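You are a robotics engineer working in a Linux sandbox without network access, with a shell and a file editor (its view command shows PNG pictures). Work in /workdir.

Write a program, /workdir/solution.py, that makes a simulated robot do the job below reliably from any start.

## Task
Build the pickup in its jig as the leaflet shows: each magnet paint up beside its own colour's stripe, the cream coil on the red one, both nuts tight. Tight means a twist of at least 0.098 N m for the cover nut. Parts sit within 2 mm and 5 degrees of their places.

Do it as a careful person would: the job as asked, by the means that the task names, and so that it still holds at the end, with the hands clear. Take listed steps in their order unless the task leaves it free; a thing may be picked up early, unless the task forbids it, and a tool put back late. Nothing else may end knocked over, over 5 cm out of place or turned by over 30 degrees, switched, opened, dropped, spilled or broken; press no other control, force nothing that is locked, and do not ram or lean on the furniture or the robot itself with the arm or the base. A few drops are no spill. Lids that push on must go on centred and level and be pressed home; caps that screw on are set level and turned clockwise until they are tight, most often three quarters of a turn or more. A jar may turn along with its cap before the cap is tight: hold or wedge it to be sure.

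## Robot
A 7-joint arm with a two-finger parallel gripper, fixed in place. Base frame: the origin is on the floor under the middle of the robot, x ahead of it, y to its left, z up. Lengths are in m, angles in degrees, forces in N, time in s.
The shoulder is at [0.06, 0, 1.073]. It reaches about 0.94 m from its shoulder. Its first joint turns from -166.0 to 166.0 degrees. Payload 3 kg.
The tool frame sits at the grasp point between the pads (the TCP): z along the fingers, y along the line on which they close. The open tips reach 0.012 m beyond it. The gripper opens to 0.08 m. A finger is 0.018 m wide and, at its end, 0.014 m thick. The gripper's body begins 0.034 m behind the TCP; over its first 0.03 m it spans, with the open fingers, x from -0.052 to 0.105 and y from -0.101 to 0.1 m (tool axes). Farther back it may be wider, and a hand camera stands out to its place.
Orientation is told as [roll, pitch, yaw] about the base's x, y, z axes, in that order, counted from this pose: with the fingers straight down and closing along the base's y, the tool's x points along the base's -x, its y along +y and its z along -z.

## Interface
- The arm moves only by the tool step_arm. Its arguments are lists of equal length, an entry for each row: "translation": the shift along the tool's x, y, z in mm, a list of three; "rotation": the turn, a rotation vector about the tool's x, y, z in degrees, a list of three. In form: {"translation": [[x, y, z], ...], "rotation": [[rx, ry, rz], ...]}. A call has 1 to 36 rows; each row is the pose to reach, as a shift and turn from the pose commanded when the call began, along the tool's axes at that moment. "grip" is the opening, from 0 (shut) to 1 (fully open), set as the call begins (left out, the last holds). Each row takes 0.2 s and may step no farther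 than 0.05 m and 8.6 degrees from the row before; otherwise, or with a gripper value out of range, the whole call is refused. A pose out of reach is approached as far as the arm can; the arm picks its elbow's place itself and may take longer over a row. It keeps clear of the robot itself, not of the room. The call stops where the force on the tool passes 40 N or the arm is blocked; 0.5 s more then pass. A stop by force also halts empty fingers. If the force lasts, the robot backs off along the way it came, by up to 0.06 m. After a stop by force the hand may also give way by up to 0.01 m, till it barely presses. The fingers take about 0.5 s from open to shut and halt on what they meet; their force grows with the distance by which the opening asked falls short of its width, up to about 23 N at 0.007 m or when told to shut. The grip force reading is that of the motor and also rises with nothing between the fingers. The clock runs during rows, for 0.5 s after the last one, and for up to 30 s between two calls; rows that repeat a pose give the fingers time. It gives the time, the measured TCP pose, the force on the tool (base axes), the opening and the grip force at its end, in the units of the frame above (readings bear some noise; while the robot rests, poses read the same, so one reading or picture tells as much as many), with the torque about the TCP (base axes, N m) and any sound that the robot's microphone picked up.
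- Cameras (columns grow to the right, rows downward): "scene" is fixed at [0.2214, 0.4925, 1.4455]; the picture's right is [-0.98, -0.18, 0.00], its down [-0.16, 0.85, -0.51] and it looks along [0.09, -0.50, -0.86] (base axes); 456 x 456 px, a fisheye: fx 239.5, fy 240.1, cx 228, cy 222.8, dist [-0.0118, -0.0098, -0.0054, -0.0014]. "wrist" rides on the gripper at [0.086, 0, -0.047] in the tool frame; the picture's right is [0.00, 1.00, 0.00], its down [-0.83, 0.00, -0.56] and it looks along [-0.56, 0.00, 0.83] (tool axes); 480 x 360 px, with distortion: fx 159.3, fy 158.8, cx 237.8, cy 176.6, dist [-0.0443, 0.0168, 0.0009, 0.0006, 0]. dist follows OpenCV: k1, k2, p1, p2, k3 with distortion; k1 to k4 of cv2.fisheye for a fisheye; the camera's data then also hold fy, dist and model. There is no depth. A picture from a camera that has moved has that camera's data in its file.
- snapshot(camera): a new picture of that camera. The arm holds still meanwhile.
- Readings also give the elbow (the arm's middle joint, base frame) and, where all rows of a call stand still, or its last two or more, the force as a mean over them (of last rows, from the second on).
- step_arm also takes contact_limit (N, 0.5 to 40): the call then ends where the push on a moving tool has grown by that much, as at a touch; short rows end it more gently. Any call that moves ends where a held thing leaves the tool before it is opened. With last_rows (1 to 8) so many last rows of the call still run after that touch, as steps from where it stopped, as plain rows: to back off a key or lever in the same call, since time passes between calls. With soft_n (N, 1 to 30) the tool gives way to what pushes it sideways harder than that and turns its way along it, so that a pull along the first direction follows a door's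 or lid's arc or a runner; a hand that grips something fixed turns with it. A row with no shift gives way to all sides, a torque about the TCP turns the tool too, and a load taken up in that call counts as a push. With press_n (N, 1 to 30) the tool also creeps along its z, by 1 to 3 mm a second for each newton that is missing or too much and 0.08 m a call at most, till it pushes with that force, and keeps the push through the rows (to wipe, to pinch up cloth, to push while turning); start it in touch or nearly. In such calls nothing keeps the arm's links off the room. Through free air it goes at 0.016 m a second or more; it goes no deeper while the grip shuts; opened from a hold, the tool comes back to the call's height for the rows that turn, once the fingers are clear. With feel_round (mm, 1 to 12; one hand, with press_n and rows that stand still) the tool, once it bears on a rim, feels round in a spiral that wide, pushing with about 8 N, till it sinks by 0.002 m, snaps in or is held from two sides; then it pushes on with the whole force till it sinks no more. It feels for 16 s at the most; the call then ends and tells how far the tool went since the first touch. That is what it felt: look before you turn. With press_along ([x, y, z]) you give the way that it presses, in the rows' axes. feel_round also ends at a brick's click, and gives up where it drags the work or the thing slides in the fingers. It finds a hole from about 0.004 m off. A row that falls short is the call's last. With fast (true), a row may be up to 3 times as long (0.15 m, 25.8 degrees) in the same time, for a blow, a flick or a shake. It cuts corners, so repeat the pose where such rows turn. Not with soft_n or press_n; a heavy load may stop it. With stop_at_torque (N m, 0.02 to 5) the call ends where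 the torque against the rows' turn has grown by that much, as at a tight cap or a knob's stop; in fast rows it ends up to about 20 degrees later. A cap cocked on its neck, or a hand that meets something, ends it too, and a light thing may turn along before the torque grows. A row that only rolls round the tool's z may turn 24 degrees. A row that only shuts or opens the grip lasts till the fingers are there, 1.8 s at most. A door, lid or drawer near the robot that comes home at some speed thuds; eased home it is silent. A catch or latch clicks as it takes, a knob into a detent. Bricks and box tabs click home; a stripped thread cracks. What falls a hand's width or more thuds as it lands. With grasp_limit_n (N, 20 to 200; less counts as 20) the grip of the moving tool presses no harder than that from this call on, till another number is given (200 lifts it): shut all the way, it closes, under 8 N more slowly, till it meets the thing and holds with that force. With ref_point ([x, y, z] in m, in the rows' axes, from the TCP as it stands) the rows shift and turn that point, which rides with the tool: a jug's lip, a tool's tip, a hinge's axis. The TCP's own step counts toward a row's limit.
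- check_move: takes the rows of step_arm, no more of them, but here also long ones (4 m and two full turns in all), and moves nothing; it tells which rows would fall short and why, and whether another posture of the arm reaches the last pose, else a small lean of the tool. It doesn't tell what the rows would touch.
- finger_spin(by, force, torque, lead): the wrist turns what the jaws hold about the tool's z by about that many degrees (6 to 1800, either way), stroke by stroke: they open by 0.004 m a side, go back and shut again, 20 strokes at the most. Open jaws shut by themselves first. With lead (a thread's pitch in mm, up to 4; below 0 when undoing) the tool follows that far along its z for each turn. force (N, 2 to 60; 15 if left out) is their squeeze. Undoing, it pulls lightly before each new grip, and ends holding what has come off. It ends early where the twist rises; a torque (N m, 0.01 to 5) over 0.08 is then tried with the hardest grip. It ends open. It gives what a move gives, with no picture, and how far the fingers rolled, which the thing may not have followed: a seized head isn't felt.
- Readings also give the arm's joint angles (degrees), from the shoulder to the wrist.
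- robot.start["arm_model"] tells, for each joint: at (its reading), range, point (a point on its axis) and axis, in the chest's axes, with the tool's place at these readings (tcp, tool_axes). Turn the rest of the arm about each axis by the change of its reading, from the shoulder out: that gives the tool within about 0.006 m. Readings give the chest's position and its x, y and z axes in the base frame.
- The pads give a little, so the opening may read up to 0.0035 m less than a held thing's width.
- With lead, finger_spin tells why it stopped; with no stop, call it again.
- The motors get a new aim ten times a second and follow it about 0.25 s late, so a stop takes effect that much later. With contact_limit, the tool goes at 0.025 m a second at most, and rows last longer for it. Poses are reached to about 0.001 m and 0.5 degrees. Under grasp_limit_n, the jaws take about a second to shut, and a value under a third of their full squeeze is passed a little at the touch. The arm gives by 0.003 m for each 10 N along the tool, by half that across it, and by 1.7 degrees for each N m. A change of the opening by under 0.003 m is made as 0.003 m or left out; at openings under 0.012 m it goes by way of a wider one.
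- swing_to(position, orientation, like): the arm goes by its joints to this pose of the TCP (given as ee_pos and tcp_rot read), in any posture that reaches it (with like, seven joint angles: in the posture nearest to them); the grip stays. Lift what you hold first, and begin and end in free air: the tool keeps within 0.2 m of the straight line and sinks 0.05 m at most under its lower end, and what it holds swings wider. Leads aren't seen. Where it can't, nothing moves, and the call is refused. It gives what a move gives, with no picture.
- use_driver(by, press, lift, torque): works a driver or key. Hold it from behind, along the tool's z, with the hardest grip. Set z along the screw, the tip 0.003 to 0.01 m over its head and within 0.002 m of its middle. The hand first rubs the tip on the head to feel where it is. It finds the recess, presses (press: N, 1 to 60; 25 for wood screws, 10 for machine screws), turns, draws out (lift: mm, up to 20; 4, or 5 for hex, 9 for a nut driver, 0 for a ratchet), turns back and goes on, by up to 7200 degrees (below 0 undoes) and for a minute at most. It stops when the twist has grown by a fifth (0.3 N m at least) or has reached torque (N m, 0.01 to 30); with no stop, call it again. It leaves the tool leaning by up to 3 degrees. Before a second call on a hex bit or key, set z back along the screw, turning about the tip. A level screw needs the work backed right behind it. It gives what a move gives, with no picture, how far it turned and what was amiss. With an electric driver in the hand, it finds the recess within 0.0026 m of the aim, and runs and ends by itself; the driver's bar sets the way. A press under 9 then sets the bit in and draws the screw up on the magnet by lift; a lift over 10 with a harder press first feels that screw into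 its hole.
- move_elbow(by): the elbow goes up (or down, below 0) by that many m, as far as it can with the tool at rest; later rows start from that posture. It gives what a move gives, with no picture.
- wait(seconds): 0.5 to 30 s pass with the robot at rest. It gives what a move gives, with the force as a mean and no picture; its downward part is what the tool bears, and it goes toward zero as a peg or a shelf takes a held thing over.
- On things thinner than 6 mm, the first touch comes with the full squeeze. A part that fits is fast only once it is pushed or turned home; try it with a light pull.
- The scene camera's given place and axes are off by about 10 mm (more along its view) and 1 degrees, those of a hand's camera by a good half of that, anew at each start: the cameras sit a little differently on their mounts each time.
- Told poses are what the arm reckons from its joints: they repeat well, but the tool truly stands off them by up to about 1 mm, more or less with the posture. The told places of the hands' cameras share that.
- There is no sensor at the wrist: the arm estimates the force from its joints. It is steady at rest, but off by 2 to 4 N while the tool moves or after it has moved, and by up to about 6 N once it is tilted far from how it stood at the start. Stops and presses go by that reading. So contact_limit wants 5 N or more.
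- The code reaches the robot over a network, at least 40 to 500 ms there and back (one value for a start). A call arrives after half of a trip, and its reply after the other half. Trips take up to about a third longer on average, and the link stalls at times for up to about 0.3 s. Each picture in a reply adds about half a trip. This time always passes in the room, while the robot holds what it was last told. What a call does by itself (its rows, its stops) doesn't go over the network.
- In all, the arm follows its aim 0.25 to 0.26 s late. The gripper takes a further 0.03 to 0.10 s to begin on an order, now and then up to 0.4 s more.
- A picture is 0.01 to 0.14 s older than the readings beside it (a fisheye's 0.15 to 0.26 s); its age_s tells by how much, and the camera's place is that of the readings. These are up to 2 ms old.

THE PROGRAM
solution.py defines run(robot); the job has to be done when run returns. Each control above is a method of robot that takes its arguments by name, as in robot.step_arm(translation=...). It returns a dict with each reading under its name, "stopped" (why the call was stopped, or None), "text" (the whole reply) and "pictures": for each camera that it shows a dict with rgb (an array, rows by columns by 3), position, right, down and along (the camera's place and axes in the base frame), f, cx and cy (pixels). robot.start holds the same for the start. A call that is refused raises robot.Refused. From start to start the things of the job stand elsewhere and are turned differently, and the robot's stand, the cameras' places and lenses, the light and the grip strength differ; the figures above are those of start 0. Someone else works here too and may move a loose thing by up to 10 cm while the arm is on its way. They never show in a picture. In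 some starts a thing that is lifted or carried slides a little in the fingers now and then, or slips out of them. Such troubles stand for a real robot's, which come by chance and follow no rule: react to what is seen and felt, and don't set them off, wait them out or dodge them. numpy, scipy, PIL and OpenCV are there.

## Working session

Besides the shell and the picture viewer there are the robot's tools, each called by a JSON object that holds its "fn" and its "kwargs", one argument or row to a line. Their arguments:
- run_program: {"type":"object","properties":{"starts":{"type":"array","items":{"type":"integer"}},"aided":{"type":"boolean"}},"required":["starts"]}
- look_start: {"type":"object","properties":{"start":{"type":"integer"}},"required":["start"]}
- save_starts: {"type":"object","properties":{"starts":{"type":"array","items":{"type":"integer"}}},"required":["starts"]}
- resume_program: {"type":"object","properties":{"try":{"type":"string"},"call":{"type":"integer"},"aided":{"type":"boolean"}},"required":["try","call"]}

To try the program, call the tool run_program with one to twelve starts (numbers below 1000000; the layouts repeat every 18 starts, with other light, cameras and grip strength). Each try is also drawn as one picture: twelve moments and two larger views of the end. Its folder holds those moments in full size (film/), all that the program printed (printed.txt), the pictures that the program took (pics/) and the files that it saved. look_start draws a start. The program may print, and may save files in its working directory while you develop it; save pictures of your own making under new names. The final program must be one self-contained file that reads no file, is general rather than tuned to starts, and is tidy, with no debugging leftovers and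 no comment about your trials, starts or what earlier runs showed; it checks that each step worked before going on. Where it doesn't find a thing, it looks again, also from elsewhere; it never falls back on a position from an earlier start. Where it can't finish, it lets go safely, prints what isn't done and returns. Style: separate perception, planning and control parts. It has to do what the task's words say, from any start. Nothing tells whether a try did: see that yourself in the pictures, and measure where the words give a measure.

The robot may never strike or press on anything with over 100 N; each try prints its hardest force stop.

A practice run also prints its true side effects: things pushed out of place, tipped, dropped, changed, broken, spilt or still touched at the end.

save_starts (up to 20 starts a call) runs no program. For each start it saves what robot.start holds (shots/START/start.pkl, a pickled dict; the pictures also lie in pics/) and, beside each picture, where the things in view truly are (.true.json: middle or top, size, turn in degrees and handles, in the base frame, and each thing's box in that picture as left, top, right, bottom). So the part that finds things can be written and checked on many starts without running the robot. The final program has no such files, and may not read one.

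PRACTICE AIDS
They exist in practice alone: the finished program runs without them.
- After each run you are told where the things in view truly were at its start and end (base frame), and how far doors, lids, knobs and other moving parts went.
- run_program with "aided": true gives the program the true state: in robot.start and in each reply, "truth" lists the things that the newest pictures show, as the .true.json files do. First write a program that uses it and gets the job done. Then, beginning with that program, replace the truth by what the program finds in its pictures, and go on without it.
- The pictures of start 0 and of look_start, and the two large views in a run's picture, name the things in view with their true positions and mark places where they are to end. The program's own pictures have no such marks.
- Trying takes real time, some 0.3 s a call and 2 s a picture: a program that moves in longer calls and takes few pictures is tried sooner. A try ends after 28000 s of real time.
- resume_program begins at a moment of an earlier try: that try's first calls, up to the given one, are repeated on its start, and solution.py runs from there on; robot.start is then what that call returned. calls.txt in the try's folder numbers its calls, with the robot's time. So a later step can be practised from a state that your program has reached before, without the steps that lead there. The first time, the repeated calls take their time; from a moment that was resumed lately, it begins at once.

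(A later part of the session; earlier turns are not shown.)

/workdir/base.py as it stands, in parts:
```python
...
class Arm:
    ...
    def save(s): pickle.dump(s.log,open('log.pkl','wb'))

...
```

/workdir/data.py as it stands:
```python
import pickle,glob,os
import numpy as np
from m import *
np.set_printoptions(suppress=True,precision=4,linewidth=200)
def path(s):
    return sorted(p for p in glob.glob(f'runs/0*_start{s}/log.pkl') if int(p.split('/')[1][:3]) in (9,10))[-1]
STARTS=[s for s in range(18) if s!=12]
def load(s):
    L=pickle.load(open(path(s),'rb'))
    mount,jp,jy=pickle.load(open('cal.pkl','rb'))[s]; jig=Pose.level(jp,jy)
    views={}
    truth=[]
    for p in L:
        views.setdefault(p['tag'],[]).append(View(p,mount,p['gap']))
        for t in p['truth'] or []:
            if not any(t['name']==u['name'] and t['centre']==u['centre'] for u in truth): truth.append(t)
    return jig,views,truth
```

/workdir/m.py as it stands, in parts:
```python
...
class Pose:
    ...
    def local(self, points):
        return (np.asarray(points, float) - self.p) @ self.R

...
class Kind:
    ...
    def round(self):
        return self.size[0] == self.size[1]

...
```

View /workdir/v/all0.png

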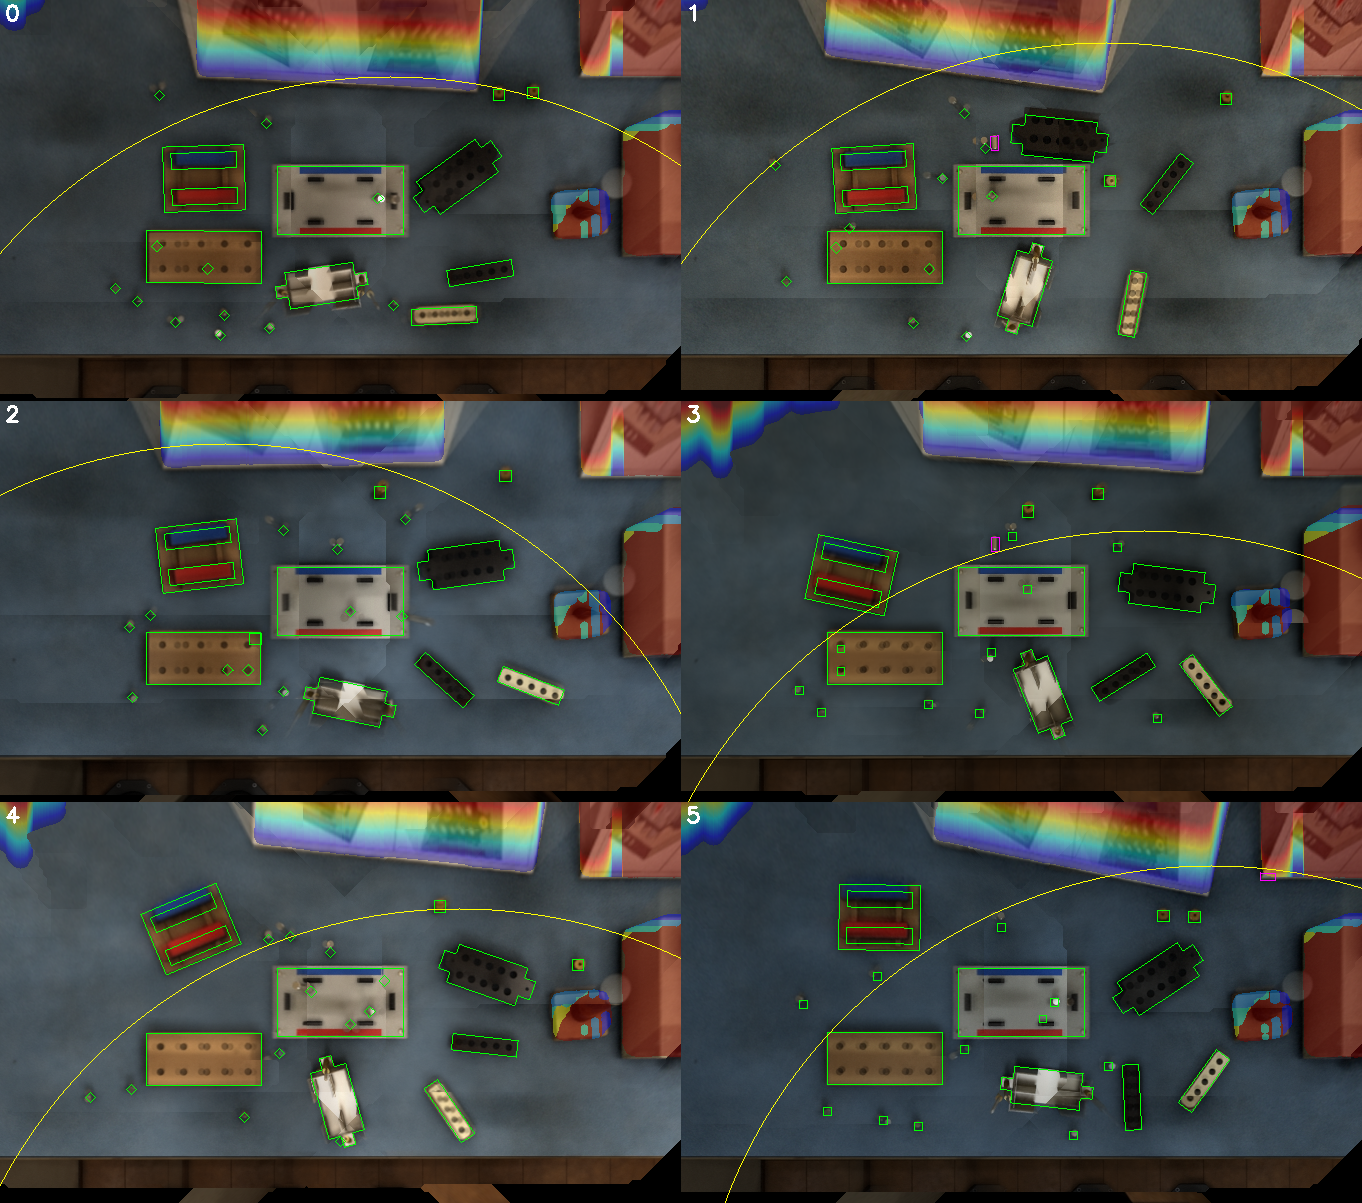

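View /workdir/v/all1.png

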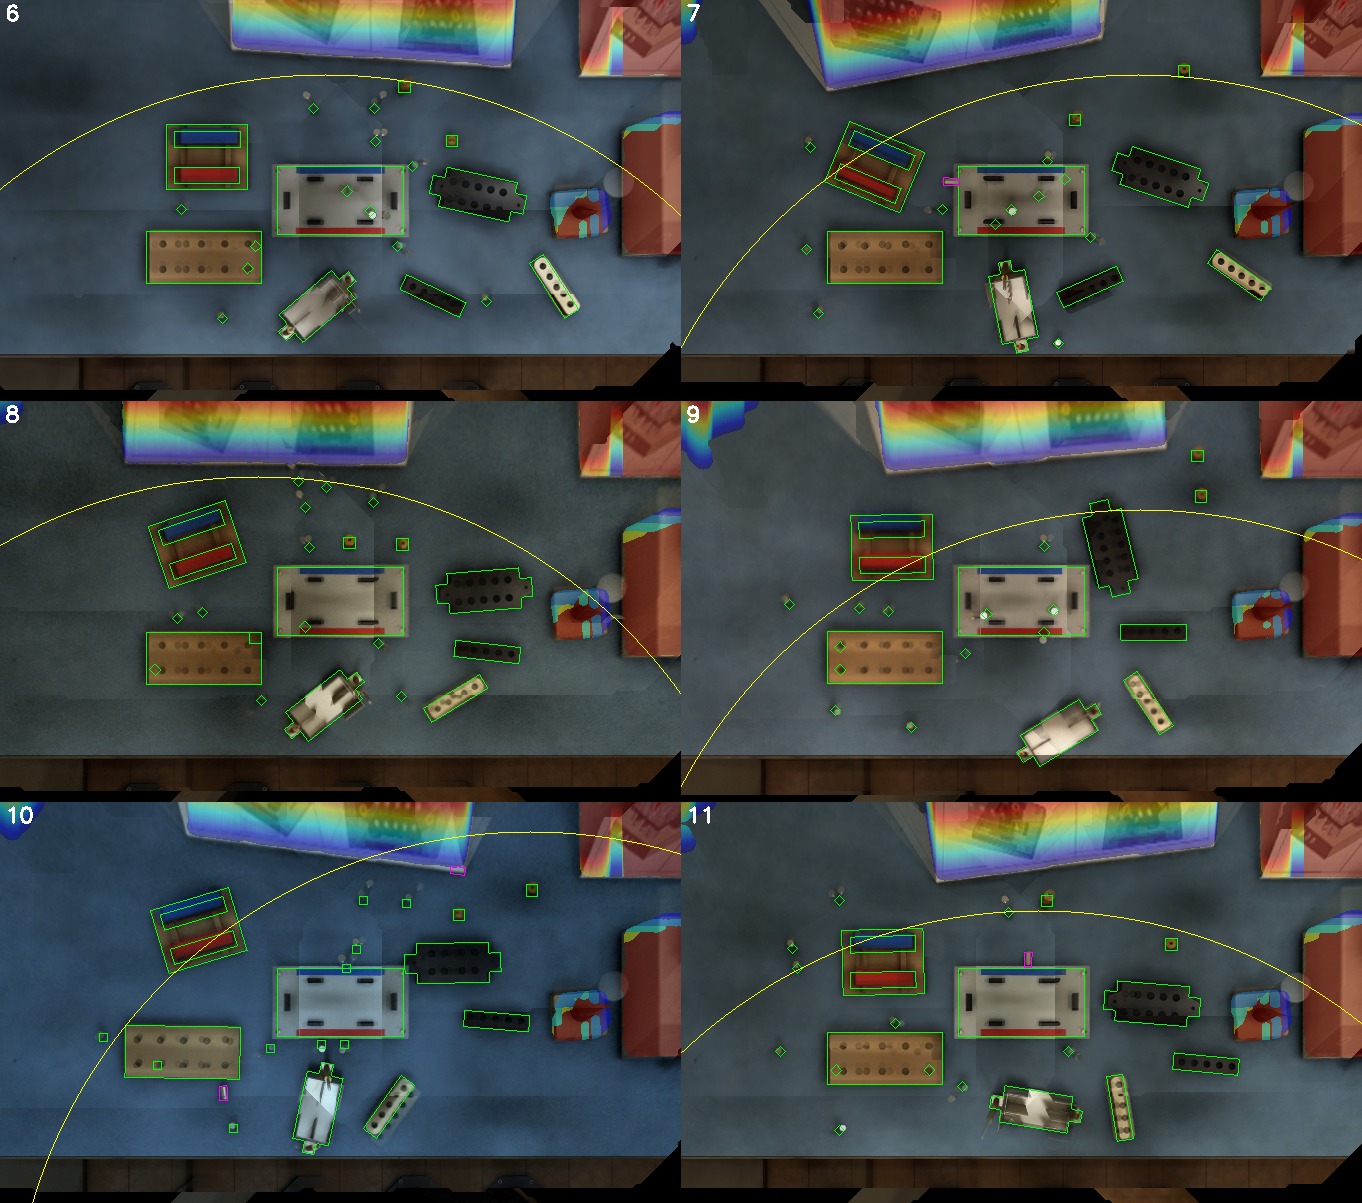

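View /workdir/v/all2.png

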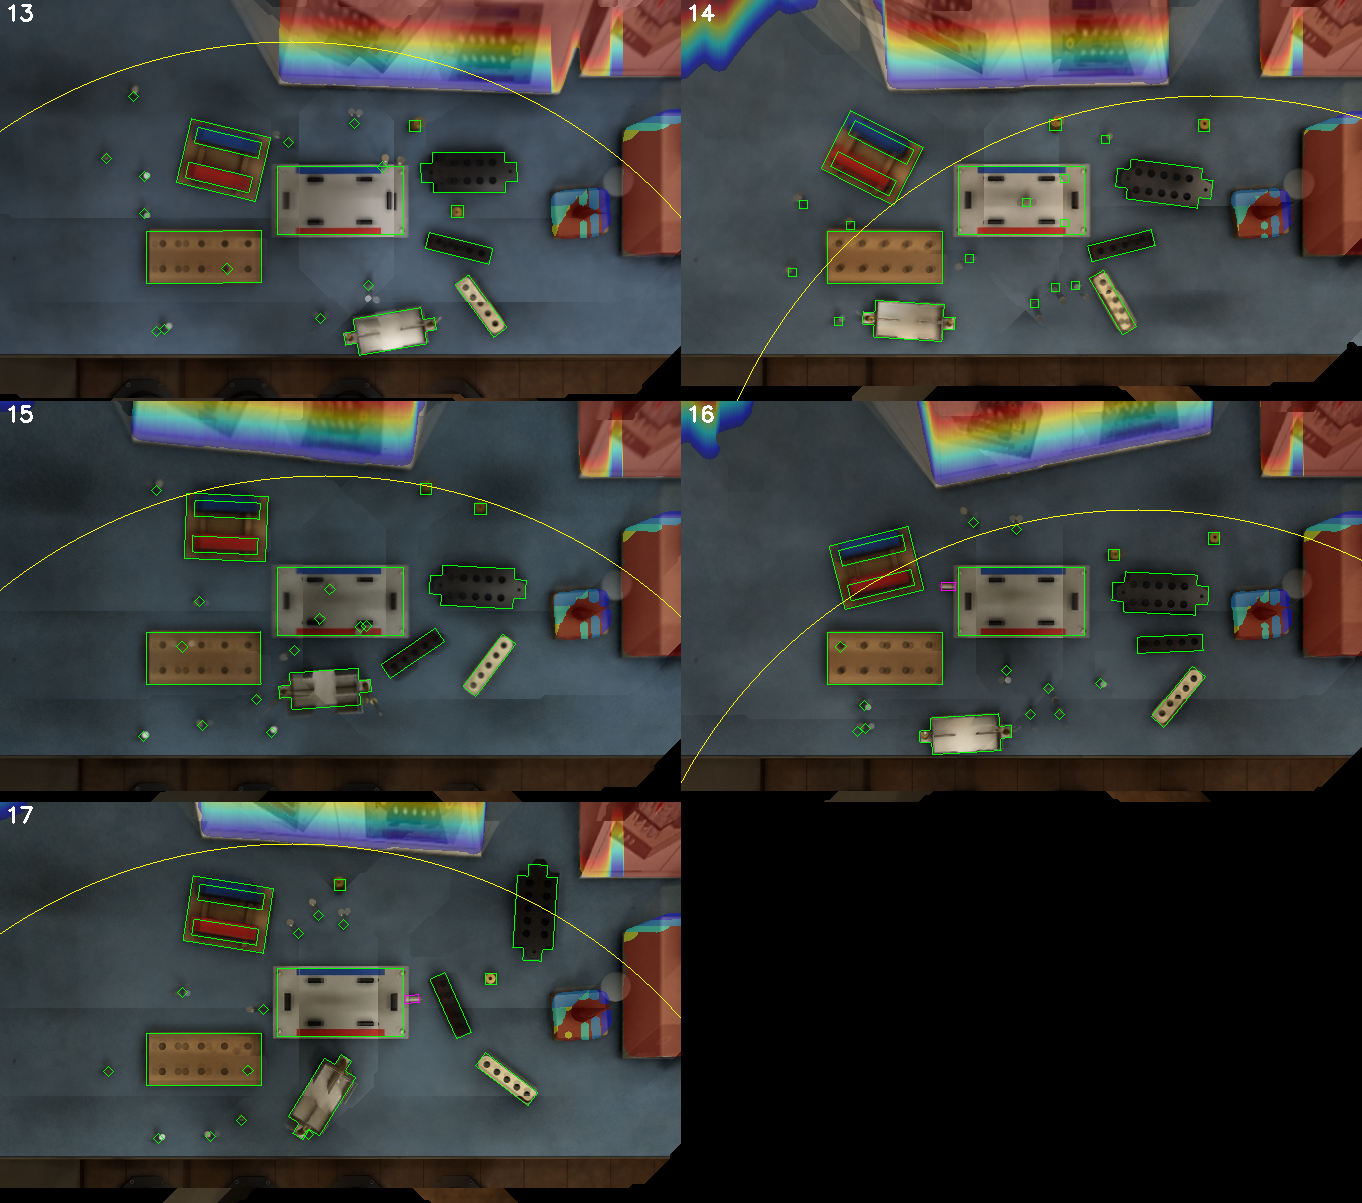

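```bash
cd /workdir; ls v | head -100; cat > t21.py <<'E'
from data import *
from PIL import Image
jig,V,T=load(13)
for t in T:
    if t['name'] not in ('pole piece',): print(t)
for s in (1,3,7,10,11,16,17):
    jig,V,T=load(s)
    for t in T:
        if t['name']=='pole piece' and t['tilt']>10: print(s,(jig.local(t['centre'])*1000).round(1),t['yaw']-round(jig.yaw),t['tilt'],t['size'] if 'size' in t else '')
jig,V,T=load(13)
Image.fromarray(V['survey'][3].lens['rgb']).resize((1440,1080),Image.LANCZOS).save('v/leaf.png')
E
python3 t21.py
```

```text
S0.pkl
S1.pkl
S10.pkl
S11.pkl
S13.pkl
S14.pkl
S15.pkl
S16.pkl
S17.pkl
S2.pkl
S3.pkl
S4.pkl
S5.pkl
S6.pkl
S7.pkl
S8.pkl
S9.pkl
a.png
all0.png
all1.png
all2.png
b.png
c.png
s0.npy
s1.npy
s10.npy
s11.npy
s13.npy
s14.npy
s15.npy
s16.npy
s17.npy
s2.npy
s3.npy
s4.npy
s5.npy
s6.npy
s7.npy
s8.npy
s9.npy
{'name': 'baseplate', 'centre': [0.407, 0.139, 0.758], 'size': [0.136, 0.053, 0.036], 'yaw': -35.0, 'tilt': 0, 'foot_top_z': [0.74, 0.776]}
{'name': 'red magnet', 'centre': [0.39, 0.483, 0.757], 'size': [0.096, 0.022, 0.006], 'yaw': -59.0, 'tilt': 0, 'foot_top_z': [0.754, 0.76]}
{'name': 'cream coil', 'centre': [0.531, 0.069, 0.747], 'size': [0.096, 0.023, 0.014], 'yaw': -99.0, 'tilt': 0, 'foot_top_z': [0.74, 0.754]}
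{'name': 'blue magnet', 'centre': [0.436, 0.511, 0.757], 'size': [0.096, 0.022, 0.006], 'yaw': -59.0, 'tilt': 0, 'foot_top_z': [0.754, 0.76]}
{'name': 'black coil', 'centre': [0.569, 0.154, 0.747], 'size': [0.096, 0.023, 0.014], 'yaw': -59.0, 'tilt': 0, 'foot_top_z': [0.74, 0.754]}
{'name': 'pickup cover', 'centre': [0.66, 0.224, 0.748], 'size': [0.142, 0.058, 0.016], 'yaw': -44.0, 'tilt': 0, 'foot_top_z': [0.74, 0.756]}
{'name': 'cover nut', 'centre': [0.653, 0.331, 0.745], 'size': [0.015, 0.015, 0.011], 'yaw': -136.0, 'tilt': 0, 'foot_top_z': [0.74, 0.751]}
{'name': 'cover nut', 'centre': [0.606, 0.195, 0.745], 'size': [0.015, 0.015, 0.011], 'yaw': -165.0, 'tilt': 0, 'foot_top_z': [0.74, 0.751]}
{'name': 'magnet rest', 'centre': [0.413, 0.497, 0.747], 'size': [0.12, 0.096, 0.014], 'yaw': -59.0, 'tilt': 0, 'foot_top_z': [0.74, 0.754]}
{'name': 'pickup leaflet', 'centre': [0.766, 0.432, 0.873], 'size': [0.42, 0.193, 0.265], 'yaw': -47.0, 'tilt': 0, 'foot_top_z': [0.74, 1.005]}
{'name': 'pole holder', 'centre': [0.289, 0.416, 0.748], 'size': [0.17, 0.076, 0.016], 'yaw': -45.0, 'tilt': 0, 'foot_top_z': [0.74, 0.756]}
{'name': 'burnt valve', 'centre': [0.728, 0.068, 0.786], 'size': [0.03, 0.03, 0.075], 'yaw': -45.0, 'tilt': 0, 'foot_top_z': [0.748, 0.824]}
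{'name': 'valve holder', 'centre': [0.728, 0.068, 0.75], 'size': [0.07, 0.07, 0.021], 'yaw': -41.0, 'tilt': 0, 'foot_top_z': [0.74, 0.761]}
{'name': 'cage nut', 'centre': [0.805, -0.031, 0.905], 'size': [0.022, 0.022, 0.011], 'yaw': -45.0, 'tilt': 0, 'foot_top_z': [0.9, 0.911]}
{'name': 'rectifier valve', 'centre': [0.832, -0.058, 0.843], 'size': [0.03, 0.03, 0.085], 'yaw': -45.0, 'tilt': 0, 'foot_top_z': [0.801, 0.886]}
1 [-39.2  84.   -7. ] 184.0 90 [0.01, 0.01, 0.02]
3 [-41.3  85.5  -7. ] 0.0 90 [0.01, 0.01, 0.02]
7 [-106.7   28.5   -7. ] 90.0 90 [0.01, 0.01, 0.02]
10 [-173.5 -135.8   -7. ] 5.0 90 [0.01, 0.01, 0.02]
11 [ 7.8 64.5 -7. ] 179.0 90 [0.01, 0.01, 0.02]
16 [-111.3   21.7   -7. ] -90.0 90 [0.01, 0.01, 0.02]
17 [107.5   4.4  -7. ] -91.0 90 [0.01, 0.01, 0.02]
```

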